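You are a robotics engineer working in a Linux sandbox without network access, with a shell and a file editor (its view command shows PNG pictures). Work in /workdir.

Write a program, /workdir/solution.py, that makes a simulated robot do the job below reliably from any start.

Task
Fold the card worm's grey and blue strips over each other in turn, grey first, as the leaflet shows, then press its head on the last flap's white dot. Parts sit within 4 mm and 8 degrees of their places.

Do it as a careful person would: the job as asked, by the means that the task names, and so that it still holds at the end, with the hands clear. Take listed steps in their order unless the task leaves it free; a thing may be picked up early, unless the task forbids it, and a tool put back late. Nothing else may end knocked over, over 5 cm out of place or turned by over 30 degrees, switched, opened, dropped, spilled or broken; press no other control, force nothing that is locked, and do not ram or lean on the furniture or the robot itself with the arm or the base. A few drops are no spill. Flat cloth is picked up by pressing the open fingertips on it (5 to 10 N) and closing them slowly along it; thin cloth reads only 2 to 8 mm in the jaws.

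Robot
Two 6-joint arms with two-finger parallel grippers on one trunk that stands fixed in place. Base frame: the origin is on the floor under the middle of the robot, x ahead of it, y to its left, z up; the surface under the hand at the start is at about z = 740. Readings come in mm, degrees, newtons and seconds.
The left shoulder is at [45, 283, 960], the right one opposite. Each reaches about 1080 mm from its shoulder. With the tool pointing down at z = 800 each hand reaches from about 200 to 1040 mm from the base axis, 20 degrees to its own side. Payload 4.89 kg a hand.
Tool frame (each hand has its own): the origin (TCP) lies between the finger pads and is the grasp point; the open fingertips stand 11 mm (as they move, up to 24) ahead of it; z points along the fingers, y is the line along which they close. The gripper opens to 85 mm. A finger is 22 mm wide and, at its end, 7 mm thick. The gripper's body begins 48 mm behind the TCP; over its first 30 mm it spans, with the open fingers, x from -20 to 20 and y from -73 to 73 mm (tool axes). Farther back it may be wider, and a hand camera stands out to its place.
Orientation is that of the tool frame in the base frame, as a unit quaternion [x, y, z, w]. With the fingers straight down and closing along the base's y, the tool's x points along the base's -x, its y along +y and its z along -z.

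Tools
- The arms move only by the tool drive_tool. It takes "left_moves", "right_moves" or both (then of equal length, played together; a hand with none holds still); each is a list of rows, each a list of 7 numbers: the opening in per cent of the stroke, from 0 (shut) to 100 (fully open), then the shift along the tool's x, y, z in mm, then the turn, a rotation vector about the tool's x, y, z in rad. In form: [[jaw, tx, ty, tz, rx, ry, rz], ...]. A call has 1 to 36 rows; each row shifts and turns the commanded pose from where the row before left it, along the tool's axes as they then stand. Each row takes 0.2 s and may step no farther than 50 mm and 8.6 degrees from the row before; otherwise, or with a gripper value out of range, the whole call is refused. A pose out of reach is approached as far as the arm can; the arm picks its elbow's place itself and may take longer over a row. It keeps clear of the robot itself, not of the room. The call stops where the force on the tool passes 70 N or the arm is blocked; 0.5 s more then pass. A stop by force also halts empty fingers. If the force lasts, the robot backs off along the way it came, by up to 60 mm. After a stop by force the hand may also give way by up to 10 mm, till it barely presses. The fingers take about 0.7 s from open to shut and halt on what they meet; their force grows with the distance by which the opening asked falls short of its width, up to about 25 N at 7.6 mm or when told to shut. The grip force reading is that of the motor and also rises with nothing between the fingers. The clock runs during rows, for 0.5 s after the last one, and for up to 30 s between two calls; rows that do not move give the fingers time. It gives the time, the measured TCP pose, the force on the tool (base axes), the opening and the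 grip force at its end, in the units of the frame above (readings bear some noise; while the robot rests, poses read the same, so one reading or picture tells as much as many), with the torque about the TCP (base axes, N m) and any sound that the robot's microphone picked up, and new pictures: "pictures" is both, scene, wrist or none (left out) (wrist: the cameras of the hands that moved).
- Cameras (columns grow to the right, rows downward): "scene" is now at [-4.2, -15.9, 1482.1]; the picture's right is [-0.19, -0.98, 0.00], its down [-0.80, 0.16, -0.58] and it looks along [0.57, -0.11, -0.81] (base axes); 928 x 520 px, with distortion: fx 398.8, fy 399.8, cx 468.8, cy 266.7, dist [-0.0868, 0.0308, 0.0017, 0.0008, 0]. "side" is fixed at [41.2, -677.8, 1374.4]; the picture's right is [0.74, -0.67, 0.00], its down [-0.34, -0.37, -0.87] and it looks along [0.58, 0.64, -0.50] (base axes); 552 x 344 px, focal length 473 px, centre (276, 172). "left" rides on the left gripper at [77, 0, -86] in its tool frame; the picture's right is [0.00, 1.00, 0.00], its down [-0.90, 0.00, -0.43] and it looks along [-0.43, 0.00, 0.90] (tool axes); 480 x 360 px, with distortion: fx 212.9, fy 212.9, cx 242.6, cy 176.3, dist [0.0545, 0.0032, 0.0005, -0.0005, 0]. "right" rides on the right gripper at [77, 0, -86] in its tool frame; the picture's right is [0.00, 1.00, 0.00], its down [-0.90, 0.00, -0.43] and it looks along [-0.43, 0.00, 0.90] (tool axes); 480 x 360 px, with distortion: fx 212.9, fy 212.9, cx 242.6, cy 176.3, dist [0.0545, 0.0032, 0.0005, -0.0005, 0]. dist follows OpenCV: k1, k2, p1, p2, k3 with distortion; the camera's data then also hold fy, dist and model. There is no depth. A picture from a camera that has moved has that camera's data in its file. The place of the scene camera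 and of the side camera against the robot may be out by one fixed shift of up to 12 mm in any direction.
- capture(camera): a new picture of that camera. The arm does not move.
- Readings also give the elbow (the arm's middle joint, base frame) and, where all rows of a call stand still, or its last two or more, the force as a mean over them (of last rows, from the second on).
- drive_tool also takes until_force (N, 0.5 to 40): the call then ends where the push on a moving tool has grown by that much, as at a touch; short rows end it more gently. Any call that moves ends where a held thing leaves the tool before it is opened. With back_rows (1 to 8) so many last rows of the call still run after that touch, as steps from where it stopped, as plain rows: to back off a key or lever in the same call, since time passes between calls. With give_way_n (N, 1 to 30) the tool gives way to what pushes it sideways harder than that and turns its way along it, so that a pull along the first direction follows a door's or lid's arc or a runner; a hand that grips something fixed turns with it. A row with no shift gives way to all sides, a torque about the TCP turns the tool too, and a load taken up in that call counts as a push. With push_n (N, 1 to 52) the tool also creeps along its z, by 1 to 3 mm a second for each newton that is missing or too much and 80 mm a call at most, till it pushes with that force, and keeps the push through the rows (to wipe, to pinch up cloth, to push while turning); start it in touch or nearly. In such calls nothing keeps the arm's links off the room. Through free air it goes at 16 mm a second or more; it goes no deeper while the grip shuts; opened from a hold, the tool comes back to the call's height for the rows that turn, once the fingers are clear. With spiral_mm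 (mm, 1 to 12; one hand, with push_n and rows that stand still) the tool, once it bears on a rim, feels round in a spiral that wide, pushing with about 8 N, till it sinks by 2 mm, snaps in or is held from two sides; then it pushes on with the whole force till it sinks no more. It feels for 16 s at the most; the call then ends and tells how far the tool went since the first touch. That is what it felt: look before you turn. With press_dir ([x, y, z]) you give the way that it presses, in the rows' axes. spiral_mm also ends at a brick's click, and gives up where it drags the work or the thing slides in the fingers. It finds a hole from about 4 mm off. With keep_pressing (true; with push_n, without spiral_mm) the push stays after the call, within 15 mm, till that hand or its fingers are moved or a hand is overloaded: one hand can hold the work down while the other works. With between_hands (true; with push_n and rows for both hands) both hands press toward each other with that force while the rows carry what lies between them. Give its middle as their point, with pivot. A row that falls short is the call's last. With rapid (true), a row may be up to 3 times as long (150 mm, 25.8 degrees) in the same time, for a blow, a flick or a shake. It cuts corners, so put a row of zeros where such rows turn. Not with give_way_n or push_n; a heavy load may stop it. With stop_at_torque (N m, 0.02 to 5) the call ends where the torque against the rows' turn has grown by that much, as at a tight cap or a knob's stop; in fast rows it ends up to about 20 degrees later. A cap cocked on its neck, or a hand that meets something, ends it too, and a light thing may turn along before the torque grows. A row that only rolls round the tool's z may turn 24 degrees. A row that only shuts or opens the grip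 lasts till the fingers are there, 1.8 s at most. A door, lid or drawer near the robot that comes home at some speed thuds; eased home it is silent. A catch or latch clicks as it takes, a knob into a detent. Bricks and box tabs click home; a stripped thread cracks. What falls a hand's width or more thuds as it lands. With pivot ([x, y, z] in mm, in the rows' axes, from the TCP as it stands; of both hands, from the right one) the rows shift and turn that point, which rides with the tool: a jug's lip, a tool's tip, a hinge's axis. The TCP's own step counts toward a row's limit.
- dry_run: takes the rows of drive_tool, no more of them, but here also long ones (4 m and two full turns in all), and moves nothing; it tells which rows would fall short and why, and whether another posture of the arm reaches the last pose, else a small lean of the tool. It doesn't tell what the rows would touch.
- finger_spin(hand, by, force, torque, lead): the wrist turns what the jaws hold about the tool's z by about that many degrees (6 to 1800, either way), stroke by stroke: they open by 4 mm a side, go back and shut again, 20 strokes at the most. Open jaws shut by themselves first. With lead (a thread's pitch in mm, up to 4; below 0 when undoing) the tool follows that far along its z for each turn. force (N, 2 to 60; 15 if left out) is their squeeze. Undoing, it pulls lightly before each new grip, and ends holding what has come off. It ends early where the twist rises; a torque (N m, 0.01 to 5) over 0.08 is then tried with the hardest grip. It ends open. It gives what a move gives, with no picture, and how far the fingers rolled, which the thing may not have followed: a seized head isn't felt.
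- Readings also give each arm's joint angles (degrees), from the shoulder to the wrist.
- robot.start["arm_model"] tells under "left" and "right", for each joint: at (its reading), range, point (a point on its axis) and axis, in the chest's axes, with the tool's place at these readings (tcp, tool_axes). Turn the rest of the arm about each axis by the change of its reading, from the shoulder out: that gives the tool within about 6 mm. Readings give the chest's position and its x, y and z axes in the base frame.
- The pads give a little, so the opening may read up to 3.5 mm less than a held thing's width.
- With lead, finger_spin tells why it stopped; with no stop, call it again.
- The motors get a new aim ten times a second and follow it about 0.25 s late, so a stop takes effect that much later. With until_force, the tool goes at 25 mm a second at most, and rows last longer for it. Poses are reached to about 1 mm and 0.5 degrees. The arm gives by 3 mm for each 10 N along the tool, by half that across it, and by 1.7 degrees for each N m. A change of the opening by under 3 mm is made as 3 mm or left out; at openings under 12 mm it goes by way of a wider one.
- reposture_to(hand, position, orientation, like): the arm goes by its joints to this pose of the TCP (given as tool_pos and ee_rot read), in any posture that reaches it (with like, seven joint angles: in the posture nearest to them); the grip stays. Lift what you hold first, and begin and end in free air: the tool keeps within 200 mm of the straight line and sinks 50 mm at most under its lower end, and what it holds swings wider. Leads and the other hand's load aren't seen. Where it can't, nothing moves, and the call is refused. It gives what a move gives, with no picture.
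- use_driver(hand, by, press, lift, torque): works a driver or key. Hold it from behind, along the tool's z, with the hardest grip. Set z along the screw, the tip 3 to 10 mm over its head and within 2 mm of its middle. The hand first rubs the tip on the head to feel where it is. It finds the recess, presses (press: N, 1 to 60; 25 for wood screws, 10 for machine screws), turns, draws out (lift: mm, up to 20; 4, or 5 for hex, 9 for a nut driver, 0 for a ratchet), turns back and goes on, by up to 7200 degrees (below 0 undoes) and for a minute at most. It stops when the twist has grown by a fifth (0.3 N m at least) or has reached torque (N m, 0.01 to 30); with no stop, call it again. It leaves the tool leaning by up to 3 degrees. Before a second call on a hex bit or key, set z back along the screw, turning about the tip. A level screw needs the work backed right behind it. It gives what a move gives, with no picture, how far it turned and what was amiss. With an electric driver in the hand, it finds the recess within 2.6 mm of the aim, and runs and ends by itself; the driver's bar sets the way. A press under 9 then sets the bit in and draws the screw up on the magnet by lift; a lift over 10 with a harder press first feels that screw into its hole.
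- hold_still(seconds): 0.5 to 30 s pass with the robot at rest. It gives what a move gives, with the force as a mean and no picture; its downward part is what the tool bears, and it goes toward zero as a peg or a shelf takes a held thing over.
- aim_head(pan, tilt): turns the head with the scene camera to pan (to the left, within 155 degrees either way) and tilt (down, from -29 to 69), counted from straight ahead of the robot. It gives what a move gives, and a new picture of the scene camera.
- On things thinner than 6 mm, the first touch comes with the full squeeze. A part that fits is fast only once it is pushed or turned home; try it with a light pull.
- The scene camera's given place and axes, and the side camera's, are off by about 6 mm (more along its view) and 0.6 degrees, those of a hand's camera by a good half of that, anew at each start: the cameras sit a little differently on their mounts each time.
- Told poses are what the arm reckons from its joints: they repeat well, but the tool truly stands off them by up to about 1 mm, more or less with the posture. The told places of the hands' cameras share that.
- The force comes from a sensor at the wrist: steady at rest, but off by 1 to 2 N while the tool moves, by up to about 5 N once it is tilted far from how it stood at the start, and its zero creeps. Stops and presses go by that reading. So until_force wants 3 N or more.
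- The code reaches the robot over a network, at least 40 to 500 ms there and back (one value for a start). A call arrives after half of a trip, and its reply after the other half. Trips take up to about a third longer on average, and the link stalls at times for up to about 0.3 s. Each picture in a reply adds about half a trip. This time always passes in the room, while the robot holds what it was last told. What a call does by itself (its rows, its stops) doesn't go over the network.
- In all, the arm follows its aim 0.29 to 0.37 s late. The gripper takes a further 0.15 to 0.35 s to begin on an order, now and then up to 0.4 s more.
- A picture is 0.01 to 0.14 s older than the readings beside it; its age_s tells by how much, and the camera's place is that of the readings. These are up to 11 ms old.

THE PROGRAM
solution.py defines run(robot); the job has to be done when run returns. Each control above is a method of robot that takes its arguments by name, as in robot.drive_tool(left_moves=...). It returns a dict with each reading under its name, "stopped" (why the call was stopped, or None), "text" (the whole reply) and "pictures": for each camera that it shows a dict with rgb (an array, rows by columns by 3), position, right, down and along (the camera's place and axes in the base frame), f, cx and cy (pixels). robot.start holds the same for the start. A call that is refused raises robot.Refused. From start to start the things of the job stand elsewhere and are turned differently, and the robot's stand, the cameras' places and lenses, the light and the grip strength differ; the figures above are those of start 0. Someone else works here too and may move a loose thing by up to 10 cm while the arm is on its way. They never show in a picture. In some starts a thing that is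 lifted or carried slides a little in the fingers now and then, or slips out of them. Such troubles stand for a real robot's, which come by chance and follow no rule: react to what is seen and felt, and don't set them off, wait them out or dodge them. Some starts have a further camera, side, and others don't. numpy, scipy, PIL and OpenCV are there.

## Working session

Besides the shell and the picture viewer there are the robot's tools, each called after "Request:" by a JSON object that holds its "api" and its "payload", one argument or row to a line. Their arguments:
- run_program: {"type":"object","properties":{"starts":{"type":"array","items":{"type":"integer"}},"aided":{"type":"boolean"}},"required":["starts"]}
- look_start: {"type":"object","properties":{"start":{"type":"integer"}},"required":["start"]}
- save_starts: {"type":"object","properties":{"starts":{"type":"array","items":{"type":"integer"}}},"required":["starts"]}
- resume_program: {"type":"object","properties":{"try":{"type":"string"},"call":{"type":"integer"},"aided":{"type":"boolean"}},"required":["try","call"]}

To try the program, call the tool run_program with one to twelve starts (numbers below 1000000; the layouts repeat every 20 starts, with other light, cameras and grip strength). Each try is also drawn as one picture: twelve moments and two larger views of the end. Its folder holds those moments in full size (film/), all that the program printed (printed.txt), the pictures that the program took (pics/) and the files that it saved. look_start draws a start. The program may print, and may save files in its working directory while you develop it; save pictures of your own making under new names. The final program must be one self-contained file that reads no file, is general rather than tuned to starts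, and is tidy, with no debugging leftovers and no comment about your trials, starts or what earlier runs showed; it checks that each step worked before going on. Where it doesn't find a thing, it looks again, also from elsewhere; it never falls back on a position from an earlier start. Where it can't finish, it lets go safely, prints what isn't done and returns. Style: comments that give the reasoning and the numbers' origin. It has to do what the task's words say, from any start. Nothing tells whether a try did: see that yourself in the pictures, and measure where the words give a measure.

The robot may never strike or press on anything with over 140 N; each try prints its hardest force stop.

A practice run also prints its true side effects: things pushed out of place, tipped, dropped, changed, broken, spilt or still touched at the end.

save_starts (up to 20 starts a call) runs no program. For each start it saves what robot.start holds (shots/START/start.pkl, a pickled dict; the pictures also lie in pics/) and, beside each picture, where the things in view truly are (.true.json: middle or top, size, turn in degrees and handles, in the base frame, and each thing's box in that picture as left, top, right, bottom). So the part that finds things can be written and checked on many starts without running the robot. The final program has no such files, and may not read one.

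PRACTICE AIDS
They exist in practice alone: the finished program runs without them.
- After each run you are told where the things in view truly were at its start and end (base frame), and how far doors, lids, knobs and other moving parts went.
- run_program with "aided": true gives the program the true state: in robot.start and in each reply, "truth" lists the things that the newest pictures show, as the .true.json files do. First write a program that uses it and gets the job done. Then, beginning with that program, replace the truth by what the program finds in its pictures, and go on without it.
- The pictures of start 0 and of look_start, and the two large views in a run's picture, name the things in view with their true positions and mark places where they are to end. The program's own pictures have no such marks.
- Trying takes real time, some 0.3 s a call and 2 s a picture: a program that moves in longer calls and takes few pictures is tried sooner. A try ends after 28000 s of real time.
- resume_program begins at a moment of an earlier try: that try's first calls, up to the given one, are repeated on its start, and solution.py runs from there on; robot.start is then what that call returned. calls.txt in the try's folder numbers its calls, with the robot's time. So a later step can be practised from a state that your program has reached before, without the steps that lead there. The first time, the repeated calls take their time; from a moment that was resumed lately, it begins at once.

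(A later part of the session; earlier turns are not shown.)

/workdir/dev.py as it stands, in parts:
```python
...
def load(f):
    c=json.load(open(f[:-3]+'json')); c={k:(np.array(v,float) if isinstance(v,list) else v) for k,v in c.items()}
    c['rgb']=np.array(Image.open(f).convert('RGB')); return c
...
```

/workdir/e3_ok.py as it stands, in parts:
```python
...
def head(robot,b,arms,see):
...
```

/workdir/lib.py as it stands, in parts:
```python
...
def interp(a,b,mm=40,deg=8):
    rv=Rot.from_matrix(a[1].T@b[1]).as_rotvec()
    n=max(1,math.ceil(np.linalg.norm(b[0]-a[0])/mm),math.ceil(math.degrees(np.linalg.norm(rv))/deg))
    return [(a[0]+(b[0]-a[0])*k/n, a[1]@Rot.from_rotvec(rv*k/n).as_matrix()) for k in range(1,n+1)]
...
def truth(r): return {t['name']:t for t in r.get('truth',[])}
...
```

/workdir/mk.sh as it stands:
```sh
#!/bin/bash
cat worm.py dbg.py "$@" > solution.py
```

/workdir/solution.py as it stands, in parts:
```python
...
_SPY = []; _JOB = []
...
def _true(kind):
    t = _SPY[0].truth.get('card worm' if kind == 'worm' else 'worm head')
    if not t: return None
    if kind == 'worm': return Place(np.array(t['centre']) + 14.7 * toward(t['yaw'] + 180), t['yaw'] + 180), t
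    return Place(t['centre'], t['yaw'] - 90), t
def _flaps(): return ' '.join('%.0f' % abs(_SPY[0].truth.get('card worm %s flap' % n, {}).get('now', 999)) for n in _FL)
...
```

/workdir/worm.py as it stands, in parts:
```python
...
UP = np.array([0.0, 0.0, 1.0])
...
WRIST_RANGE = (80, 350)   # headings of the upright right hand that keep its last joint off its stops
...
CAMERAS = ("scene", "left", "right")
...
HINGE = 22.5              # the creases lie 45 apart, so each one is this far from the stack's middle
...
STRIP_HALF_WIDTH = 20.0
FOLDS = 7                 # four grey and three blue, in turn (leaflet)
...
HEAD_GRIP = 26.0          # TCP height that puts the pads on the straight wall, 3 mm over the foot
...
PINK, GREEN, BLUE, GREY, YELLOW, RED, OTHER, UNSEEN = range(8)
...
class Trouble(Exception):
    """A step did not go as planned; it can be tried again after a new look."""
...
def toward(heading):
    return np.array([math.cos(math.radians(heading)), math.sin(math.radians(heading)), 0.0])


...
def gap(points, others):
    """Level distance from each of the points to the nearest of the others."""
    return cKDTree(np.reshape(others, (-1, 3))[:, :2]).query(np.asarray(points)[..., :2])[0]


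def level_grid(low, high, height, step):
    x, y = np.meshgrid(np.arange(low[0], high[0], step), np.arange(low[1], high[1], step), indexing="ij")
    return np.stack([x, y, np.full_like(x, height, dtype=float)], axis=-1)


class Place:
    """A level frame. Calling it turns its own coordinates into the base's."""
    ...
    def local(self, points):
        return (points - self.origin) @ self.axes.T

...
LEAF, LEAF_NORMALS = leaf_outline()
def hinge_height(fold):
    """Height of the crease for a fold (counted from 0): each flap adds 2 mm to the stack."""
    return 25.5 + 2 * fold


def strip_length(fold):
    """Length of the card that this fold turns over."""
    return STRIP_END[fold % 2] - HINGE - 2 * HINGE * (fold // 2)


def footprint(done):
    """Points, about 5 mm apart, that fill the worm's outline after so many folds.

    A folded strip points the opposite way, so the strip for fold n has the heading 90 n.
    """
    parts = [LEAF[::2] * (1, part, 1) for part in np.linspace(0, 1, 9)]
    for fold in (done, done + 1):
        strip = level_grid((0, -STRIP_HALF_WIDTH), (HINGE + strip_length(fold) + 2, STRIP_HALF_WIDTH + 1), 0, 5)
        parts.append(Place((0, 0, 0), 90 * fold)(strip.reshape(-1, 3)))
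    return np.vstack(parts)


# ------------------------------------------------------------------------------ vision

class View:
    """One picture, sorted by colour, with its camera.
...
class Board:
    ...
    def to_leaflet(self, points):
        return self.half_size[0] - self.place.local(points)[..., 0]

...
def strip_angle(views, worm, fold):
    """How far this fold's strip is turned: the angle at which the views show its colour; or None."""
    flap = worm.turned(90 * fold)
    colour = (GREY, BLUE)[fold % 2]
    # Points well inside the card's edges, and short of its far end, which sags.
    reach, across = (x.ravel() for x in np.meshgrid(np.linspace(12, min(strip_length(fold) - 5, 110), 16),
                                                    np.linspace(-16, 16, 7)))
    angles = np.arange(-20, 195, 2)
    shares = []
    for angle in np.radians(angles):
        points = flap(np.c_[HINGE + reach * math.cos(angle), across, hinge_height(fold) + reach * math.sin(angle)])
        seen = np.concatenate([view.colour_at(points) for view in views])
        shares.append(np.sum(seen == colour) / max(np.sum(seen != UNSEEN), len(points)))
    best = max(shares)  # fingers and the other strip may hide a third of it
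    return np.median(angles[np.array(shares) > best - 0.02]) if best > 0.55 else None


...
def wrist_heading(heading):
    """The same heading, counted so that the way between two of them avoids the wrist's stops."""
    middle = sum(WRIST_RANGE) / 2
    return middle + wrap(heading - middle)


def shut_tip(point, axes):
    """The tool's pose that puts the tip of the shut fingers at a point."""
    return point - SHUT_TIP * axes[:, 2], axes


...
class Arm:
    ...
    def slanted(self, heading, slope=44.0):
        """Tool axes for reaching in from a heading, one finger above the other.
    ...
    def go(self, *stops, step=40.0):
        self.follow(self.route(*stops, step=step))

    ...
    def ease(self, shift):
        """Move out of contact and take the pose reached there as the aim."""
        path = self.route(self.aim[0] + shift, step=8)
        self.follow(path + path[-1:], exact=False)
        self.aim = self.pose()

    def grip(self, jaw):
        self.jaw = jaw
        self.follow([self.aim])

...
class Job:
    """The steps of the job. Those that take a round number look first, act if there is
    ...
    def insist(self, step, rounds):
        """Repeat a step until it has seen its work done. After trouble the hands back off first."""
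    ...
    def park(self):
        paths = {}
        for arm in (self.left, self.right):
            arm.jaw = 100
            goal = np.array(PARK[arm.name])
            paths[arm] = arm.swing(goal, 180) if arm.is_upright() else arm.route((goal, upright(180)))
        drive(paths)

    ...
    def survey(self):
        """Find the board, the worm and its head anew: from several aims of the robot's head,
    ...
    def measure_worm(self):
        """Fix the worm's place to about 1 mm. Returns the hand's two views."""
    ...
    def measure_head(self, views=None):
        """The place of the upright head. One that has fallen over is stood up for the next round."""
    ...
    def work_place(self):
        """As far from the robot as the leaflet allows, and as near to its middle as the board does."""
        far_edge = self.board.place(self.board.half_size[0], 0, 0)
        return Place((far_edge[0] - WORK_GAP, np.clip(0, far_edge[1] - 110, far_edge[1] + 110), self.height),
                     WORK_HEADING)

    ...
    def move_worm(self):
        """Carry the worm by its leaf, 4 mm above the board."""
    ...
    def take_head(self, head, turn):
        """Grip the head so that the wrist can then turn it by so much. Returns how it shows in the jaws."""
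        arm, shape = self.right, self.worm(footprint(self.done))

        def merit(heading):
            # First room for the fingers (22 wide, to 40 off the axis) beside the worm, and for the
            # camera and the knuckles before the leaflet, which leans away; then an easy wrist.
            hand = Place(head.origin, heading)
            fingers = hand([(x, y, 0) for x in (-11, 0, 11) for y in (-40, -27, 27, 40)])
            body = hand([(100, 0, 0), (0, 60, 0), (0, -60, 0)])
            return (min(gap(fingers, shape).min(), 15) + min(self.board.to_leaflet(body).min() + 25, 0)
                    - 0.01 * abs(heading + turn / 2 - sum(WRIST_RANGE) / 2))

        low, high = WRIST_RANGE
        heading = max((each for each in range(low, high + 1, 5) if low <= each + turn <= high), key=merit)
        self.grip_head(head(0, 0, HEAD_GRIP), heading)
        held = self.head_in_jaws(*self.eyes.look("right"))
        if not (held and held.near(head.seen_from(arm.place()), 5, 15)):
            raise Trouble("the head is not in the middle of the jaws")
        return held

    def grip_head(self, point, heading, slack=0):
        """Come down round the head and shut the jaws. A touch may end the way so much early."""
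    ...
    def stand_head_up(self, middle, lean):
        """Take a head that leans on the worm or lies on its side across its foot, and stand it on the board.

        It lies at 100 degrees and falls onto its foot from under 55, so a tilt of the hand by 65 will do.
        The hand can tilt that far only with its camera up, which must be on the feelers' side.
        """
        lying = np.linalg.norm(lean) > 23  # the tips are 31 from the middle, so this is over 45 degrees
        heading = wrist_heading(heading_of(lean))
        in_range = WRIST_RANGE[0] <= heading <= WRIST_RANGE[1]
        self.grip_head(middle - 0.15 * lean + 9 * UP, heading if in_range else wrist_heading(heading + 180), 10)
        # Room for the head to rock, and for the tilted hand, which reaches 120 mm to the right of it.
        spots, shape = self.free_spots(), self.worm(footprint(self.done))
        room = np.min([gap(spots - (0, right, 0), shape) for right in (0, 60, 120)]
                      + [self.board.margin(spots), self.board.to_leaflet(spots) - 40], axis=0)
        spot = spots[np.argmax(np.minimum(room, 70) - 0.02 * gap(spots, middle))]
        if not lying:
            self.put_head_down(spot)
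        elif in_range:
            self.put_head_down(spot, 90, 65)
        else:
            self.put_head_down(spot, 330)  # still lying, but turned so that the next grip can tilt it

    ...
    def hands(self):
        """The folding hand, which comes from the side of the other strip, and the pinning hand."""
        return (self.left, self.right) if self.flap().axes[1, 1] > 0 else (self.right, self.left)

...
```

```bash
cd /workdir && python3 - <<'EOF'
s = open('worm.py').read()
old = s[s.index('def footprint(done):'):s.index('# ------------------------------------------------------------------------------ vision')]
new = '''def card_footprint(done):
    """Points, 5 mm apart, that fill the outline of the stack and the strips after so many folds.

    A folded strip points the opposite way, so the strip for fold n has the heading 90 n.
    """
    strips = [level_grid((-HINGE, -STRIP_HALF_WIDTH), (HINGE + strip_length(fold) + 2, STRIP_HALF_WIDTH + 1), 0, 5)
              for fold in (done, done + 1)]
    return np.vstack([Place((0, 0, 0), 90 * (done + i))(strip.reshape(-1, 3)) for i, strip in enumerate(strips)])


def footprint(done):
    """The same for the whole worm, with its leaf."""
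    return np.vstack([card_footprint(done)] + [LEAF[::2] * (1, part, 1) for part in np.linspace(0, 1, 9)])


'''
s = s.replace(old, new)
old = s[s.index('        arm, shape = self.right, self.worm(footprint(self.done))\n\n        def merit'):s.index('        low, high = WRIST_RANGE')]
new = '''        arm, shapes = self.right, (self.worm(footprint(self.done)), self.worm(card_footprint(self.done)))

        def merit(heading):
            # First room for the fingers (22 wide, to 40 off the axis) beside the worm, or at least
            # beside its card, and for the camera and the knuckles before the leaflet, which leans
            # away; then an easy wrist.
            hand = Place(head.origin, heading)
            fingers = hand([(x, y, 0) for x in (-11, 0, 11) for y in (-40, -27, 27, 40)])
            body = hand([(100, 0, 0), (0, 60, 0), (0, -60, 0)])
            return (sum(min(gap(fingers, shape).min(), 15) for shape in shapes)
                    + min(self.board.to_leaflet(body).min() + 25, 0)
                    - 0.01 * abs(heading + turn / 2 - sum(WRIST_RANGE) / 2))

'''
s = s.replace(old, new)
s = s.replace('''        self.grip_head(middle - 0.15 * lean + 9 * UP, heading if in_range else wrist_heading(heading + 180), 10)
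''', '''        # The pads reach 20 past the TCP and must cover the widest ring, which is toward the foot.
        point = middle - 0.15 * lean + (11 if lying else 18) * UP
        self.grip_head(point, heading if in_range else wrist_heading(heading + 180), slack=8)
''')
open('worm.py', 'w').write(s)
EOF
cat > f2.py <<'EOF'

def tr(tag):
    _SPY[0].hold_still(seconds=1.5); _SPY[0].capture(camera='scene'); _SPY[0].capture(camera='right')
    t = _SPY[0].truth['worm head']; W = _true('worm')[0]
    print(tag, np.round(W.local(np.array(t['centre'], float))), 'tilt', t['tilt'], '|', _flaps())
    return t
def drop(job, name, at, h):
    arm = job.right
    def take(_):
        job.survey(); job.take_head(job.measure_head(), 0); return True
    job.insist(take, 6)
    p = job.worm(*at, 0); z = job.height + HEAD_GRIP + h; zz = max(z, job.height + 70 + 5 * job.done)
    arm.go(np.array([*arm.aim[0][:2], zz]), np.array([*p[:2], zz]), np.array([*p[:2], z]), step=20)
    arm.grip(75); arm.ease(70 * UP); tr('DROP ' + name)
ONCE = set()
def once(key):
    if key in ONCE: return False
    ONCE.add(key); print('INJECT', key); return True
_rs, _pc, _pin = Job.raise_strip, Job.press_crease, Job.pin
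def rs(self, folder):
    _rs(self, folder)
    if self.done in AFTER_RAISE and once(('after raise', self.done)): raise Trouble('injected')
def pc(self, folder, force):
    _pc(self, folder, 6 if self.done in WEAK and once(('weak', self.done)) else force)
def pin(self, arm, over, point):
    if self.done in MID and point[2] < self.height + 15 and once(('mid', self.done)): raise Trouble('injected')
    _pin(self, arm, over, point)
Job.raise_strip, Job.press_crease, Job.pin = rs, pc, pin
def displace(job, shift, turn):
    print('INJECT displace', job.done)
    job.survey(); job.measure_worm(); was = job.worm; wp = job.work_place()
    job.work_place = lambda: Place(wp.origin + shift, wp.heading + turn)
    job.move_worm(); del job.work_place; job.worm = was; job.park()
def MAIN(robot):
    job = Job(robot); job.insist(job.calibrate, 4); job.insist(job.arrange, 12)
    try:
        for t in DROPS:
            drop(job, *t); job.insist(job.arrange, 5); tr('  after')
        while job.done < FOLDS:
            if job.done in DISPLACE: displace(job, *DISPLACE[job.done])
            job.insist(job.fold, 7); job.done += 1
        print('folds', _flaps())
        for t in LATE: drop(job, *t)
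        job.insist(job.set_head, 10)
    except GiveUp as e: print('GIVEUP', job.done, e)
    job.park()
QUIET = ('worm', 'angle', 'board', 'jaws', 'head')
if _CASE == 0:
    DROPS = [('leaf', (-49, 1), 40), ('strip mid', (70, 0), 40)]; AFTER_RAISE = (); WEAK = (); MID = (); DISPLACE = {3: ((-30, 60, 0), 25)}; LATE = [('dot', (0, 0), 66), ('off dot', (-14, 8), 66)]
else:
    DROPS = []; AFTER_RAISE = (0, 5); WEAK = (1, 4, 6); MID = (2, 3); DISPLACE = {}; LATE = [('off dot', (0, 17), 66)]
EOF
sed -i 's/^if _CASE == 0:/DROPS = LATE = AFTER_RAISE = WEAK = MID = DISPLACE = None\n_main = MAIN\ndef MAIN(robot):\n  global DROPS, LATE, AFTER_RAISE, WEAK, MID, DISPLACE\n  if abs(robot.start["left_tool_pos"][0] - 585.7) < 1:/; s/^else:/  else:/' f2.py && echo "  _main(robot)" >> f2.py && ./mk.sh f2.py && python3 -c "import ast;ast.parse(open('solution.py').read())" && tail -12 f2.py
```

```text
    except GiveUp as e: print('GIVEUP', job.done, e)
    job.park()
QUIET = ('worm', 'angle', 'board', 'jaws', 'head')
DROPS = LATE = AFTER_RAISE = WEAK = MID = DISPLACE = None
_main = MAIN
def MAIN(robot):
  global DROPS, LATE, AFTER_RAISE, WEAK, MID, DISPLACE
  if abs(robot.start["left_tool_pos"][0] - 585.7) < 1:
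    DROPS = [('leaf', (-49, 1), 40), ('strip mid', (70, 0), 40)]; AFTER_RAISE = (); WEAK = (); MID = (); DISPLACE = {3: ((-30, 60, 0), 25)}; LATE = [('dot', (0, 0), 66), ('off dot', (-14, 8), 66)]
  else:
    DROPS = []; AFTER_RAISE = (0, 5); WEAK = (1, 4, 6); MID = (2, 3); DISPLACE = {}; LATE = [('off dot', (0, 17), 66)]
  _main(robot)
```

Request:
{"api": "run_program", "payload": {
  "starts": [0,14],
  "aided": true
}}

```text
start 0: the program ran to its end; ended at 895 s after 458 calls; force stops 0; side effects: none; picture: runs/038_start0/film.png
truly, at the start (base frame, mm): card worm middle [552.0, -39.0, 762.0], turned -100.0 degrees; worm head middle [450.0, -123.0, 772.0], turned -58.0 degrees; card worm last grey flap middle [587.0, 162.0, 766.0], turned to -0.0 degrees (shut -180.0, open 0.0); card worm third grey flap middle [578.0, 108.0, 769.0], turned to -0.0 degrees (shut 180.0, open 0.0); blue tape gun middle [664.0, 327.0, 769.0], turned 5.0 degrees; card worm second grey flap middle [570.0, 64.0, 771.0], turned to -0.7 degrees (shut -180.0, open 0.0); card worm first grey flap middle [562.0, 20.0, 773.0], turned to -2.2 degrees (shut 180.0, open 0.0); concertina leaflet middle [744.0, -40.0, 882.0], turned -91.0 degrees; card worm first blue flap middle [510.0, -17.0, 773.0], turned to -0.6 degrees (shut 180.0, open 0.0); card worm second blue flap middle [466.0, -9.0, 773.0], turned to -0.0 degrees (shut -180.0, open 0.0); card worm third blue flap middle [409.0, 1.0, 772.0], turned to -0.0 degrees (shut 180.0, open 0.0); concertina project board middle [585.0, -38.0, 744.0], turned -91.0 degrees
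truly, at the end (base frame, mm): card worm middle [487.0, -9.0, 762.0], turned -45.0 degrees; worm head middle [477.0, -196.0, 772.0], turned -62.0 degrees; brown carton right bottom flap middle [550.0, 535.0, 745.0], turned to -0.0 degrees (shut 90.0, open 0.0); brown carton back bottom flap middle [546.0, 570.0, 752.0], turned to 0.0 degrees (shut 90.0, open 0.0); card worm last grey flap middle [408.0, 71.0, 798.0], turned to -0.7 degrees (shut -180.0, open 0.0); brown carton right wall middle [640.0, 535.0, 745.0], turned to 2.0 degrees (shut 90.0, open 0.0); blue tape gun middle [664.0, 327.0, 769.0], turned 5.0 degrees; brown carton back wall middle [640.0, 570.0, 752.0], turned to 178.0 degrees (shut 90.0, open 0.0); card worm third grey flap middle [446.0, 32.0, 791.0], turned to -1.5 degrees (shut 180.0, open 0.0); card worm third blue flap middle [549.0, 73.0, 781.0], turned to 0.0 degrees (shut 180.0, open 0.0); card worm second blue flap middle [508.0, 33.0, 780.0], turned to 0.7 degrees (shut -180.0, open 0.0)
truly, parts that move: card worm last grey flap turns from -180 (shut) to 0 (open) degrees: -0 at the start, -0.7 to 1.7 on the way, -0.7 at the end; card worm third grey flap turns from 180 (shut) to 0 (open) degrees: -0 at the start, -1.6 to 10.7 on the way, -1.5 at the end; card worm second grey flap turns from -180 (shut) to 0 (open) degrees: -0.7 at the start, -180.7 to 12.7 on the way, -169.7 at the end; card worm first grey flap turns from 180 (shut) to 0 (open) degrees: -2.2 at the start, -22 to 184 on the way, 179.2 at the end; card worm first blue flap turns from 180 (shut) to 0 (open) degrees: -0.6 at the start, -0.8 to 180.9 on the way, 178.2 at the end; card worm second blue flap turns from -180 (shut) to 0 (open) degrees: -0 at the start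, -0.1 to 0.7 on the way, 0.7 at the end; card worm third blue flap turns from 180 (shut) to 0 (open) degrees: -0 at the start, -0 to -0 on the way, 0 at the end; brown carton right bottom flap turns from 90 (shut) to 0 (open) degrees: -0 at the start, -0 to -0 on the way, -0 at the end
DROP leaf [-49.   0.  22.] tilt 0 | 3 1 2 0 0 0 0
  after [-136.  129.   10.] tilt 0 | 3 1 2 0 0 0 0
DROP strip mid [84.  0. 18.] tilt 12 | 19 1 8 0 9 0 2
150 303s fallen [[417.8,60.0,763.9],[-3.3,7.2,0.0]] true [[416.0,62.0,780.0],12]
156 318s TROUBLE stopped in row 5 (right hand): the held thing left the tool; the commanded pose is now the measured one
166 338s fallen [[418.6,59.5,763.9],[-3.5,7.5,0.0]] true [[416.0,61.0,780.0],12]
176 364s TROUBLE the head did not stand upright where it was seen
  after [-139.  139.   10.] tilt 0 | 9 1 1 0 1 0 2
INJECT displace 3
339 699s TROUBLE the worm is not under the pinning finger
344 702s angle -4.0 | 179 178 171 1 2 0 1
376 760s angle None | 179 178 170 1 2 0 1
393 787s angle None | 179 178 170 1 2 0 1
410 814s angle None | 179 178 170 1 2 0 1
427 842s angle None | 179 178 170 1 2 0 1
444 870s angle None | 179 178 170 1 2 0 1
GIVEUP 3 the check kept failing
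END 179 178 170 1 2 0 1 head [-139.9  139.3] z [749.0, 795.0] yaw -17.0 tilt 0

start 14: the program ran to its end; ended at 771 s after 440 calls; force stops 0; side effects: none; picture: runs/038_start14/film.png
truly, at the start (base frame, mm): card worm middle [434.0, -79.0, 762.0], turned -92.0 degrees; worm head middle [263.0, 57.0, 772.0], turned 147.0 degrees; blue tape gun middle [563.0, 327.0, 769.0], turned 5.0 degrees; card worm last grey flap middle [440.0, 125.0, 766.0], turned to -0.0 degrees (shut -180.0, open 0.0); concertina leaflet middle [639.0, -41.0, 882.0], turned -92.0 degrees; card worm third grey flap middle [438.0, 70.0, 769.0], turned to -0.0 degrees (shut 180.0, open 0.0); card worm second grey flap middle [437.0, 25.0, 771.0], turned to -0.6 degrees (shut -180.0, open 0.0); card worm first grey flap middle [436.0, -20.0, 773.0], turned to -2.1 degrees (shut 180.0, open 0.0); concertina project board middle [480.0, -36.0, 744.0], turned -92.0 degrees; brown carton right wall middle [540.0, 535.0, 745.0], turned to 2.0 degrees (shut 90.0, open 0.0); brown carton right top flap middle [630.0, 535.0, 745.0], turned to -0.0 degrees (shut 90.0, open 0.0); card worm first blue flap middle [389.0, -63.0, 774.0], turned to -0.5 degrees (shut 180.0, open 0.0); brown carton right bottom flap middle [450.0, 535.0, 745.0], turned to -0.0 degrees (shut 90.0, open 0.0)
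truly, at the end (base frame, mm): card worm middle [387.0, -5.0, 762.0], turned -26.0 degrees; worm head middle [373.0, -196.0, 772.0], turned 147.0 degrees; brown carton right bottom flap middle [450.0, 535.0, 745.0], turned to -0.0 degrees (shut 90.0, open 0.0); brown carton back bottom flap middle [446.0, 570.0, 752.0], turned to 0.0 degrees (shut 90.0, open 0.0); blue tape gun middle [563.0, 327.0, 769.0], turned 5.0 degrees; brown carton right wall middle [540.0, 535.0, 745.0], turned to 2.0 degrees (shut 90.0, open 0.0); brown carton back wall middle [540.0, 570.0, 752.0], turned to 178.0 degrees (shut 90.0, open 0.0); brown carton right top flap middle [630.0, 535.0, 745.0], turned to -0.0 degrees (shut 90.0, open 0.0); brown carton back top flap middle [634.0, 570.0, 752.0], turned to 0.0 degrees (shut 90.0, open 0.0); card worm third blue flap middle [349.0, -47.0, 801.0], turned to -0.4 degrees (shut 180.0, open 0.0); card worm last grey flap middle [379.0, 0.0, 855.0], turned to 14.6 degrees (shut -180.0, open 0.0); brown carton front bottom flap middle [446.0, 740.0, 742.0], turned to 0.0 degrees (shut 90.0, open 0.0); card worm third grey flap middle [358.0, 10.0, 806.0], turned to 104.6 degrees (shut 180.0, open 0.0)
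truly, parts that move: card worm last grey flap turns from -180 (shut) to 0 (open) degrees: -0 at the start, -0.6 to 30 on the way, 14.6 at the end; card worm third grey flap turns from 180 (shut) to 0 (open) degrees: -0 at the start, -1.9 to 181.3 on the way, 104.6 at the end; card worm second grey flap turns from -180 (shut) to 0 (open) degrees: -0.6 at the start, -180.9 to 1.9 on the way, -177 at the end; card worm first grey flap turns from 180 (shut) to 0 (open) degrees: -2.1 at the start, -2.1 to 184 on the way, 179.3 at the end; brown carton right wall turns from 90 (shut) to 0 (open) degrees: 2 at the start, 2 to 2 on the way, 2 at the end; brown carton right top flap turns from 90 (shut) to 0 (open) degrees: -0 at the start, -0 to -0 on the way, -0 at the end; card worm first blue flap turns from 180 (shut) to 0 (open) degrees: -0.5 at the start, -0.6 to 181 on the way, 178.4 at the end; brown carton right bottom flap turns from 90 (shut) to 0 (open) degrees: -0 at the start, -0 to -0 on the way, -0 at the end
INJECT ('after raise', 0)
83 164s TROUBLE injected
88 167s angle 28.0 | 28 1 0 0 0 0 0
INJECT ('weak', 1)
144 273s angle 109.0 | 184 110 2 0 0 0 0
149 277s angle 109.0 | 184 110 2 0 0 0 0
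INJECT ('mid', 2)
190 359s TROUBLE injected
195 361s angle 62.0 | 179 177 61 0 0 0 0
INJECT ('mid', 3)
241 452s TROUBLE injected
246 454s angle 67.0 | 179 178 168 65 1 0 1
INJECT ('weak', 4)
302 558s angle 108.0 | 179 178 177 166 108 0 0
307 562s angle 108.0 | 179 178 177 166 108 0 0
322 594s TROUBLE the crease is not under the finger
327 596s angle 108.0 | 179 178 177 166 108 0 0
339 618s TROUBLE the fingers met something beside the leaf
351 638s TROUBLE the fingers met something beside the leaf
363 659s TROUBLE the fingers met something beside the leaf
378 685s TROUBLE the leaf is not in the jaws
386 694s worm None
388 699s TROUBLE the worm is not where it was seen
396 708s worm None
398 713s TROUBLE the worm is not where it was seen
406 722s worm None
408 726s TROUBLE the worm is not where it was seen
416 736s worm None
418 740s TROUBLE the worm is not where it was seen
426 750s worm None
428 754s TROUBLE the worm is not where it was seen
436 763s worm None
438 768s TROUBLE the worm is not where it was seen
GIVEUP 4 the worm is not where it was seen
END 179 178 177 165 105 0 15 head [-85.8 177.8] z [749.0, 795.0] yaw 173.0 tilt 0
```

```bash
cd /workdir && sed -n '/^302 /,/^330 /p' runs/038_start14/trace.txt | cut -c1-230; grep -n "^29[0-9] \|^30[0-1] " runs/038_start14/trace.txt | cut -c1-200
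cat > q2.py <<'EOF'
import pickle, sys, cv2, numpy as np
from worm import *
log = pickle.load(open(sys.argv[1] + '/log.pkl', 'rb'))
ns = [int(a) for a in sys.argv[2:]]
ims = []
for n, cam, pic, truth, done, mounts in log:
    if n in ns:
        im = pic['rgb'][..., ::-1]
        if cam == 'scene': im = im[120:480, 230:710]
        ims.append(np.ascontiguousarray(im))
while len(ims) % 3: ims.append(ims[0] * 0)
cv2.imwrite('v.png', cv2.vconcat([cv2.hconcat(ims[i:i + 3]) for i in range(0, len(ims), 3)]))
EOF
python3 q2.py runs/038_start14 305 306 307 325 326 327; cp v.png v1.png; python3 q2.py runs/038_start0 374 375 376
```

```text
273:290 541.7 press<pin<pin l,push_n=14,keep_pressing=True  | L [408.7, 34.8, 780.8] [-4.2, 0.6, 12.5] 0.0 | R [341.6, -9.3, 831.1] [0.3, -0.8, 0.0] 0.0
274:291 543.7 go<turn_flap<fold r  | L [408.8, 34.8, 780.8] [-4.2, 0.7, 11.9] 0.0 | R [353.1, -20.7, 812.6] [0.2, -0.8, -0.6] 0.0
275:292 545.0 go<press_crease<pc r  | L [408.8, 34.9, 780.8] [-4.7, 0.9, 15.4] 0.0 | R [338.9, -2.8, 812.0] [0.3, -0.5, -0.1] 0.0
276:293 547.7 creep<press_crease<pc r,until_force=4 touch | L [408.9, 34.8, 780.8] [-4.9, 1.2, 15.8] 0.0 | R [338.8, -2.3, 803.5] [1.4, -1.5, 0.5] 0.0
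277:294 551.8 press<press_crease<pc r,push_n=6,keep_pressing=False  | L [409.0, 34.8, 780.8] [-4.9, 0.7, 15.1] 0.0 | R [339.8, -3.2, 803.2] [-1.0, -1.6, 5.1] 0.0
278:295 553.7 ease<press_crease<pc r  | L [409.1, 34.8, 780.8] [-5.3, 0.7, 15.8] 0.0 | R [339.7, -3.5, 825.5] [1.0, -1.0, -0.8] 0.0
279:296 554.6 go<turn_flap<fold r  | L [409.1, 34.7, 780.8] [-5.3, 0.2, 15.3] 0.0 | R [309.8, -25.1, 835.0] [0.3, -1.1, -1.3] 0.0
280:297 556.2 ease<turn_flap<fold l  | L [414.7, 39.9, 792.2] [-1.9, 0.8, 1.2] 0.0 | R [310.0, -25.0, 834.8] [1.0, -1.2, -0.8] 0.0
281:298 557.5 stand_by<inspect<fold r,l  | L [423.3, 51.7, 879.6] [-1.2, 0.2, 1.7] 0.0 | R [325.4, -53.2, 879.8] [1.3, -0.6, 0.3] 0.0
282:299 558.5 look<inspect<fold seconds=0.5  | L [423.2, 51.7, 879.7] [-1.7, -0.3, 1.6] 0.0 | R [325.7, -52.8, 879.7] [0.4, -0.9, 0.3] 0.0
```

View /workdir/v1.png

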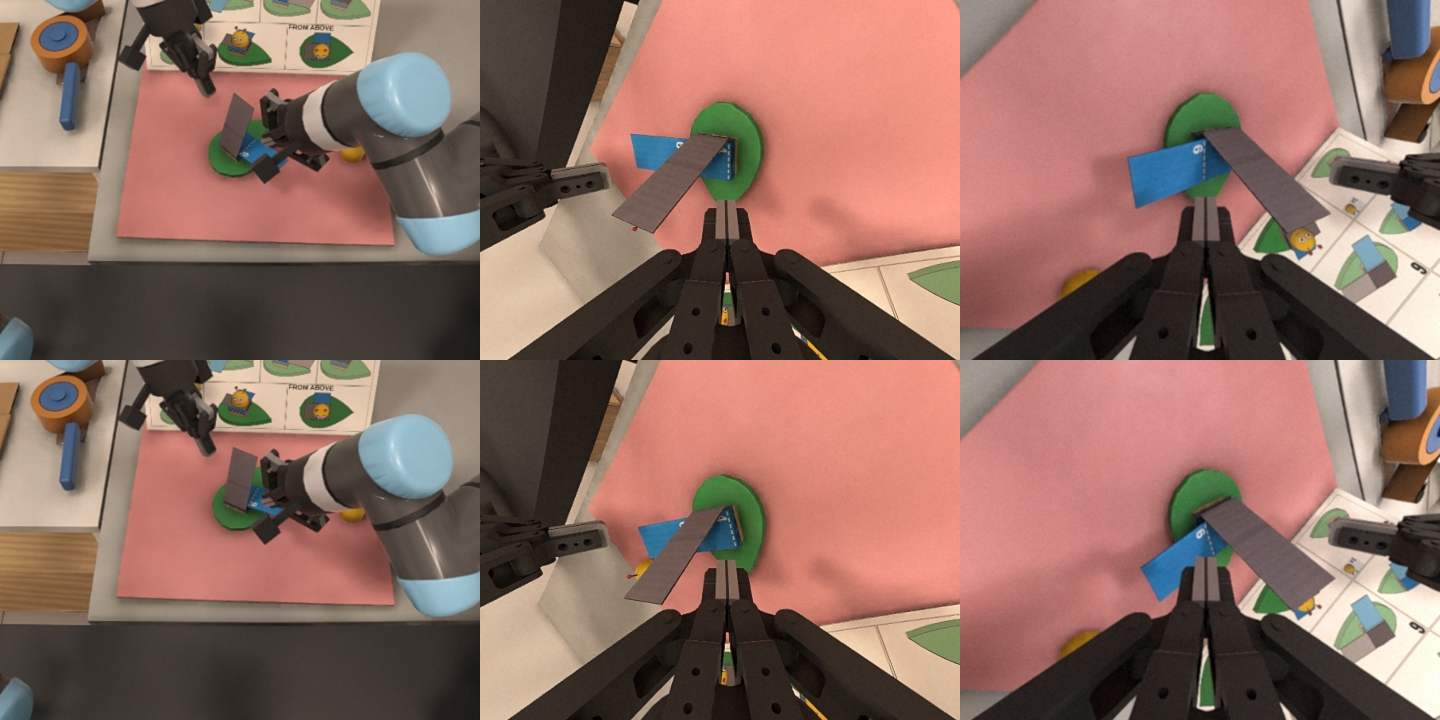

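View /workdir/v.png

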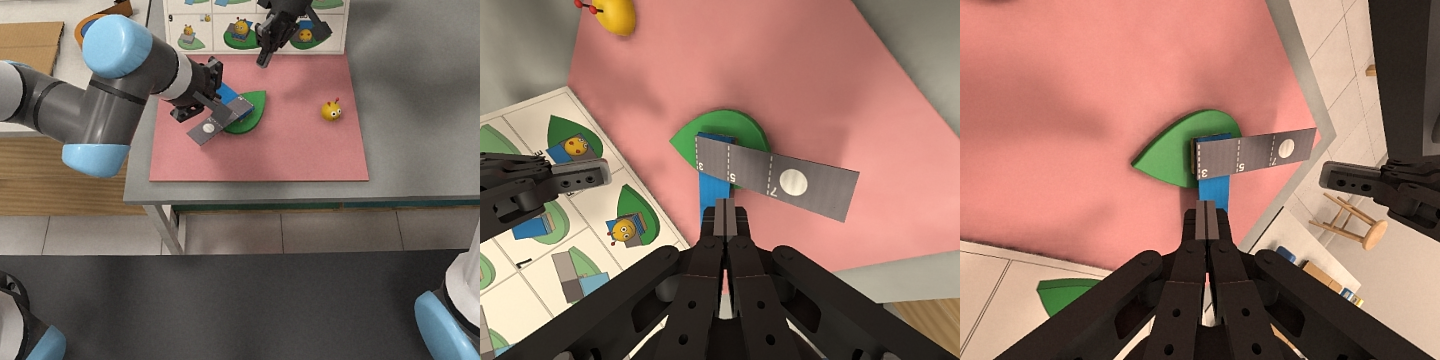

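```bash
cd /workdir && awk '$1>=308 && $1<=324' runs/038_start14/trace.txt | cut -c1-200; echo; awk '$1>=150 && $1<=168' runs/038_start14/trace.txt | cut -c1-200; awk '$1>=150 && $1<=157' runs/038_start0/trace.txt | cut -c1-250
```

```text
308 564.5 stand_by<turn_flap<fold r,l  | L [424.1, 51.6, 879.5] [-1.9, 0.8, 1.5] 0.0 | R [326.7, -52.7, 879.4] [0.5, -0.8, -0.4] 0.0
309 566.6 go<pin<pin l  | L [408.8, 35.3, 791.3] [-1.6, 0.9, 2.0] 0.0 | R [326.8, -52.7, 879.4] [0.6, -0.6, -0.3] 0.0
310 569.3 creep<pin<pin l,until_force=4 touch | L [408.9, 35.4, 780.7] [-1.3, 0.4, 2.7] 0.0 | R [326.8, -52.7, 879.4] [0.2, -0.8, -0.2] 0.0
311 571.6 press<pin<pin l,push_n=14,keep_pressing=True  | L [409.0, 35.5, 780.6] [-3.8, 0.6, 12.6] 0.0 | R [326.6, -52.7, 879.5] [0.5, -0.6, -0.1] 0.0
312 572.7 look<turn_flap<fold seconds=0.5  | L [409.1, 35.5, 780.6] [-4.3, 0.4, 14.4] 0.0 | R [326.6, -52.7, 879.5] [0.5, -0.4, -0.4] 0.0
314 575.6 go<turn_flap<fold r  | L [409.2, 35.5, 780.6] [-4.2, 0.2, 13.5] 0.0 | R [333.3, -0.5, 832.4] [0.7, -0.4, -0.6] 0.0
315 578.1 go<turn_flap<fold r  | L [410.1, 34.6, 780.5] [0.0, -0.1, 14.3] 0.0 | R [352.1, -20.9, 817.0] [1.0, -1.5, -2.5] 0.0
316 579.5 go<press_crease<pc r  | L [410.2, 34.5, 780.5] [-2.1, 0.4, 14.3] 0.0 | R [340.5, -3.7, 812.4] [0.3, -1.5, -0.3] 0.0
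317 582.6 creep<press_crease<pc r,until_force=4  | L [410.2, 34.5, 780.5] [-2.5, 0.5, 14.5] 0.0 | R [340.0, -3.3, 798.4] [0.6, -0.5, -0.2] 0.0
318 584.1 withdraw<insist<MAIN seconds=1  | L [410.2, 34.5, 780.5] [-2.6, 0.5, 14.4] 0.0 | R [340.0, -3.3, 798.3] [0.7, -0.7, -0.1] 0.0
319 586.1 ease<withdraw<insist r  | L [410.2, 34.5, 780.5] [-2.6, 0.6, 14.7] 0.0 | R [322.0, -20.0, 822.4] [0.8, -0.6, -0.6] 0.0
320 588.6 ease<withdraw<insist r  | L [410.2, 34.5, 780.5] [-2.4, 0.6, 14.7] 0.0 | R [322.0, -20.1, 883.7] [0.5, -0.5, -0.9] 0.0
321 590.5 ease<withdraw<insist l  | L [426.4, 53.0, 801.4] [-1.7, 0.5, 1.9] 0.0 | R [322.2, -20.1, 883.6] [0.9, -0.7, -0.9] 0.0
322 593.6 ease<withdraw<insist l  | L [425.3, 52.3, 884.0] [-1.6, 1.0, 1.6] 0.0 | R [322.1, -20.1, 883.6] [0.5, -0.8, -0.8] 0.0
323 595.0 stand_by<inspect<fold r,l  | L [425.4, 51.4, 879.4] [-1.0, -0.6, 1.2] 0.0 | R [325.7, -52.9, 879.0] [0.0, 0.0, -0.3] 0.0
324 596.0 look<inspect<fold seconds=0.5  | L [425.5, 51.5, 879.4] [-1.1, -0.6, 1.1] 0.0 | R [326.0, -52.8, 879.1] [0.2, -0.4, -0.3] 0.0

150 279.1 stand_by<turn_flap<fold r,l  | L [323.6, 51.3, 880.3] [-0.2, -0.2, 1.0] 0.0 | R [425.5, -50.2, 880.4] [-0.3, 0.6, 0.1] 0.0
151 281.2 go<pin<pin l  | L [338.2, 36.3, 791.5] [-1.0, 1.4, 1.2] 0.0 | R [425.6, -50.2, 880.3] [-0.6, 0.2, 0.3] 0.0
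152 284.2 creep<pin<pin l,until_force=4 touch | L [338.4, 36.5, 780.8] [-0.4, 0.8, 1.5] 0.0 | R [425.5, -50.2, 880.4] [-0.3, 0.5, 0.9] 0.0
153 286.5 press<pin<pin l,push_n=14,keep_pressing=True  | L [338.2, 36.6, 780.7] [-0.2, 0.6, 12.7] 0.0 | R [425.4, -50.2, 880.4] [-0.5, 0.0, 0.1] 0.0
154 287.6 look<turn_flap<fold seconds=0.5  | L [338.2, 36.6, 780.7] [-0.3, 0.8, 15.3] 0.0 | R [425.4, -50.2, 880.4] [-0.6, -0.1, 0.0] 0.0
156 290.6 go<turn_flap<fold r  | L [338.2, 36.6, 780.7] [-0.6, 1.2, 13.2] 0.0 | R [373.7, -41.5, 827.2] [-0.3, 0.0, 0.3] 0.0
157 293.2 go<turn_flap<fold r  | L [338.2, 36.6, 780.7] [-0.1, 0.4, 14.6] 0.0 | R [394.3, -21.9, 807.5] [-0.1, 0.2, 0.3] 0.0
158 294.5 go<press_crease<pc r  | L [338.2, 36.6, 780.7] [0.2, 1.0, 12.9] 0.0 | R [376.1, -34.9, 807.0] [-0.2, 0.4, 0.7] 0.0
159 297.3 creep<press_crease<pc r,until_force=4 touch | L [338.2, 36.6, 780.7] [-0.2, 0.7, 12.8] 0.0 | R [376.2, -35.1, 798.2] [-0.4, 0.6, 1.7] 0.0
160 301.4 press<press_crease<pc r,push_n=33,keep_pressing=False  | L [338.2, 36.6, 780.7] [0.9, 1.0, 15.0] 0.0 | R [378.6, -35.0, 796.2] [-5.5, -3.4, 34.5] 0.0
161 303.2 ease<press_crease<pc r  | L [338.2, 36.6, 780.7] [-0.4, 0.4, 13.8] 0.0 | R [377.1, -34.1, 811.5] [0.5, 0.4, 0.0] 0.0
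162 304.5 go<turn_flap<fold r  | L [338.2, 36.6, 780.7] [0.0, 0.4, 13.4] 0.0 | R [398.3, -64.9, 827.5] [0.3, 1.1, 0.4] 0.0
163 306.0 ease<turn_flap<fold l  | L [332.9, 42.4, 791.1] [-0.2, 0.3, 0.8] 0.0 | R [398.3, -64.7, 827.4] [0.1, 1.3, 0.8] 0.0
164 307.4 stand_by<inspect<fold r,l  | L [324.5, 52.0, 880.1] [-0.6, -0.2, 0.7] 0.0 | R [426.4, -50.1, 880.0] [-0.7, -0.3, 0.1] 0.0
165 308.4 look<inspect<fold seconds=0.5  | L [324.5, 51.8, 880.2] [-1.0, -0.4, 0.6] 0.0 | R [426.5, -50.2, 880.0] [-0.5, -0.6, -0.2] 0.0
151 304.6 grip_head<stand_head_up<measure_head r  | L [380.5, 399.7, 999.8] [-0.8, -0.3, -0.2] 85.2 | R [418.2, 59.5, 833.2] [0.0, -0.1, 0.7] 53.2
152 309.7 creep<grip_head<stand_head_up r,until_force=4  | L [380.6, 399.6, 999.8] [-0.6, -0.4, -0.2] 85.2 | R [418.4, 59.0, 780.7] [0.1, -0.1, 0.8] 53.2
153 311.8 grip<grip_head<stand_head_up r  | L [380.6, 399.6, 999.8] [-0.6, -0.3, -0.2] 85.2 | R [418.4, 59.0, 780.9] [-0.2, 0.0, 1.1] 40.8
154 313.3 go<put_head_down<stand_head_up r stopped in row 5 (right hand): the held thing left the tool; the commanded pose is now the measured one | L [380.5, 399.7, 999.9] [-0.8, -0.3, -0.3] 85.2 | R [430.2, 22.2, 814.5] [0.1, 0.2, 0.1] 5.3
155 315.0 withdraw<insist<MAIN seconds=1  | L [380.6, 399.6, 999.8] [-0.7, -0.3, -0.1] 85.2 | R [430.3, 21.9, 814.5] [0.1, 0.4, -0.2] 0.0
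156 317.9 ease<withdraw<insist r  | L [380.6, 399.6, 999.8] [-0.6, -0.3, -0.1] 85.2 | R [430.1, 21.8, 883.8] [0.2, 0.1, -0.9] 0.0
157 321.2 park<survey<arrange l,r  | L [379.7, 399.8, 999.8] [-0.5, -0.2, 0.1] 85.2 | R [380.4, -400.5, 998.2] [0.7, 0.2, 0.2] 85.2
```

```bash
cd /workdir && python3 - <<'EOF'
s = open('worm.py').read()
old = s[s.index('        shares.append(np.sum(seen == colour)'):s.index('    return np.median(angles[np.array(shares)')]
new = '''        # Points behind the black fingers don't count, as long as most of one view's worth is left.
        shares.append(np.sum(seen == colour) / max(np.sum(seen < OTHER), 0.8 * len(points)))
    best = max(shares)  # the other strip and an arm may hide a third of it
'''
s = s.replace(old, new)
open('worm.py', 'w').write(s)
EOF
cat > t4.py <<'EOF'
import pickle, sys, glob, numpy as np
from worm import *
FL = ['first grey', 'first blue', 'second grey', 'second blue', 'third grey', 'third blue', 'last grey']
for d in sys.argv[1:]:
    log = pickle.load(open(d + '/log.pkl', 'rb')); out = []
    for a, b, c in zip(log, log[1:], log[2:]):
        if (a[1], b[1], c[1]) == CAMERAS and c[0] == a[0] + 2:
            truth, done, mounts = c[3:]
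            t = truth['card worm']; W = Place(np.array([*t['centre'][:2], 749]) + 14.7 * toward(t['yaw'] + 180), t['yaw'] + 180)
            views = [View(x[1], x[2], mounts) for x in (a, b, c)]
            out.append('%d:%s/%.0f' % (done, strip_angle(views, W, done), abs(truth.get('card worm %s flap' % FL[done], {}).get('now', 999))))
    print(d, *out)
EOF
python3 t4.py runs/038_start0 runs/038_start14 runs/035_start*
cat > f3.py <<'EOF'

def MAIN(robot):
    job = Job(robot); job.done = 4; job.left.jaw = job.right.jaw = 0
    robot.capture(camera='scene'); job.worm = _true('worm')[0]; job.worm.origin[2] = 749
    flap, top = job.flap(), hinge_height(4); folder, pinner = job.hands(); axes = folder.slanted(flap.heading + 90)
    def behind_strip(degrees, across=12):
        radius = np.interp(degrees, (0, 90, 150), (40, 34, 24))
        return shut_tip(flap(HINGE + radius * math.cos(math.radians(degrees)), across, top + radius * math.sin(math.radians(degrees))), axes)
    def show(tag):
        robot.capture(camera='scene'); robot.capture(camera='left'); W = _true('worm')[0]
        print(tag, _SPY[0].n, np.round(job.worm.local(W.origin)[:2], 1), W.heading - job.worm.heading, _flaps(), job.readings['right_ft_force'], job.readings['left_ft_force'])
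    show('start')
    beside, _ = behind_strip(76, 45)
    folder.go((beside + 40 * UP, axes), step=15); show('above')
    folder.go(beside, step=15); show('beside')
    folder.go(behind_strip(76), step=15); show('in')
    for d in (82, 90, 98, 106, 114, 130):
        folder.go(behind_strip(d), step=8); show(d)
EOF
./mk.sh f3.py
```

```text
runs/038_start0 0:186.0/184 1:178.0/180 2:172.0/171 3:-3.0/1 3:None/1 3:3.0/1 3:3.0/1 3:2.0/1 3:4.0/1
runs/038_start14 0:27.0/28 0:187.0/184 1:109.0/110 1:109.0/110 1:180.0/180 2:59.0/61 2:172.0/171 3:66.0/65 3:166.0/166 4:109.0/108 4:109.0/108 4:108.0/108
runs/035_start11 0:186.0/184 1:179.0/180 2:168.0/168 3:166.0/166 4:178.0/174 5:167.0/169 6:160.0/164
runs/035_start14 0:188.0/184 1:180.0/180 2:172.0/170 3:166.0/166 4:178.0/174 5:169.0/169 6:160.0/164
runs/035_start18 0:186.0/184 1:180.0/179 2:173.0/171 3:167.0/166 4:178.0/174 5:166.0/169 6:162.0/164
runs/035_start7 0:186.0/184 1:178.0/179 2:173.0/171 3:166.0/166 4:179.0/174 5:167.0/169 6:160.0/164
```

Request:
{"api": "resume_program", "payload": {
  "try": "038_start14",
  "call": 312,
  "aided": true
}}

```text
start 14: the program ran to its end; ended at 585 s after 31 calls; force stops 0; side effects: worm card grey3 is still touched; worm card is still touched; picture: runs/039_start14/film.png
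truly, at the start (base frame, mm): card worm middle [434.0, -79.0, 762.0], turned -92.0 degrees; worm head middle [263.0, 57.0, 772.0], turned 147.0 degrees; blue tape gun middle [563.0, 327.0, 769.0], turned 5.0 degrees; card worm last grey flap middle [440.0, 125.0, 766.0], turned to -0.0 degrees (shut -180.0, open 0.0); concertina leaflet middle [639.0, -41.0, 882.0], turned -92.0 degrees; card worm third grey flap middle [438.0, 70.0, 769.0], turned to -0.0 degrees (shut 180.0, open 0.0); card worm second grey flap middle [437.0, 25.0, 771.0], turned to -0.6 degrees (shut -180.0, open 0.0); card worm first grey flap middle [436.0, -20.0, 773.0], turned to -2.1 degrees (shut 180.0, open 0.0); concertina project board middle [480.0, -36.0, 744.0], turned -92.0 degrees; brown carton right wall middle [540.0, 535.0, 745.0], turned to 2.0 degrees (shut 90.0, open 0.0); brown carton right top flap middle [630.0, 535.0, 745.0], turned to -0.0 degrees (shut 90.0, open 0.0); card worm first blue flap middle [389.0, -63.0, 774.0], turned to -0.5 degrees (shut 180.0, open 0.0); brown carton right bottom flap middle [450.0, 535.0, 745.0], turned to -0.0 degrees (shut 90.0, open 0.0)
truly, at the end (base frame, mm): card worm middle [391.0, -13.0, 762.0], turned -38.0 degrees; worm head middle [373.0, -196.0, 772.0], turned 147.0 degrees; card worm third grey flap middle [376.0, -1.0, 798.0], turned to 145.5 degrees (shut 180.0, open 0.0); card worm third blue flap middle [345.0, -49.0, 788.0], turned to -0.4 degrees (shut 180.0, open 0.0); card worm second blue flap middle [380.0, -4.0, 784.0], turned to -174.8 degrees (shut -180.0, open 0.0); card worm second grey flap middle [380.0, -4.0, 781.0], turned to -177.6 degrees (shut -180.0, open 0.0); card worm first blue flap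 middle [380.0, -4.0, 778.0], turned to 178.5 degrees (shut 180.0, open 0.0); card worm first grey flap middle [380.0, -4.0, 776.0], turned to 179.3 degrees (shut 180.0, open 0.0); card worm last grey flap middle [413.0, -29.0, 827.0], turned to -0.0 degrees (shut -180.0, open 0.0); concertina project board middle [480.0, -36.0, 744.0], turned -92.0 degrees; concertina leaflet middle [639.0, -41.0, 882.0], turned -92.0 degrees; blue tape gun middle [563.0, 327.0, 769.0], turned 5.0 degrees
truly, parts that move: card worm last grey flap turns from -180 (shut) to 0 (open) degrees: -0 at the start, -0.6 to -0 on the way, -0 at the end; card worm third grey flap turns from 180 (shut) to 0 (open) degrees: -0 at the start, -1.9 to 181.3 on the way, 145.5 at the end; card worm second grey flap turns from -180 (shut) to 0 (open) degrees: -0.6 at the start, -180.9 to 1.9 on the way, -177.6 at the end; card worm first grey flap turns from 180 (shut) to 0 (open) degrees: -2.1 at the start, -2.1 to 184 on the way, 179.3 at the end; brown carton right wall turns from 90 (shut) to 0 (open) degrees: 2 at the start, 2 to 2 on the way, 2 at the end; brown carton right top flap turns from 90 (shut) to 0 (open) degrees: -0 at the start, -0 to -0 on the way, -0 at the end; card worm first blue flap turns from 180 (shut) to 0 (open) degrees: -0.5 at the start, -0.6 to 181 on the way, 178.5 at the end; brown carton right bottom flap turns from 90 (shut) to 0 (open) degrees: -0 at the start, -0 to -0 on the way, -0 at the end
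start 3 [0. 0.] 0.0 179 178 177 166 108 0 0 [0.5, -0.4, -0.4] [-4.3, 0.4, 14.4]
above 6 [-0.7  0.7] 0.0 179 178 177 166 108 0 0 [0.4, -1.0, -0.8] [-4.1, 0.3, 12.2]
beside 9 [-0.7  0.7] 0.0 179 178 177 166 108 0 0 [0.8, -1.4, 0.1] [-3.8, 1.1, 13.3]
in 12 [-0.7  0.5] -1.0 179 178 177 166 108 0 0 [0.6, -1.1, -0.7] [-3.8, 0.2, 14.0]
82 15 [-0.7  0.5] -1.0 179 178 177 166 108 0 0 [0.5, -1.0, -0.9] [-1.4, 0.6, 11.9]
90 18 [-1.4  0.3] 1.0 179 179 177 166 109 0 0 [-1.1, 0.3, -0.3] [-0.9, -0.5, 11.5]
98 21 [-3.6  0.2] 3.0 179 180 180 169 113 0 0 [-1.4, 1.7, -0.3] [-1.8, -0.5, 14.7]
106 24 [-5.8  0.1] 5.0 179 180 181 171 116 0 0 [-2.9, 3.5, 1.5] [-1.1, -1.5, 14.6]
114 27 [-5.8  0.3] 6.0 179 180 181 172 119 0 0 [-4.9, 5.6, 7.5] [-0.6, -1.6, 14.1]
130 30 [-5.8  0.1] 5.0 179 178 178 175 145 0 0 [0.4, -0.5, -0.4] [-1.0, -1.7, 14.0]
END 179 178 178 175 146 0 0 head [-113.2  155.3] z [749.0, 795.0] yaw -175.0 tilt 0
```

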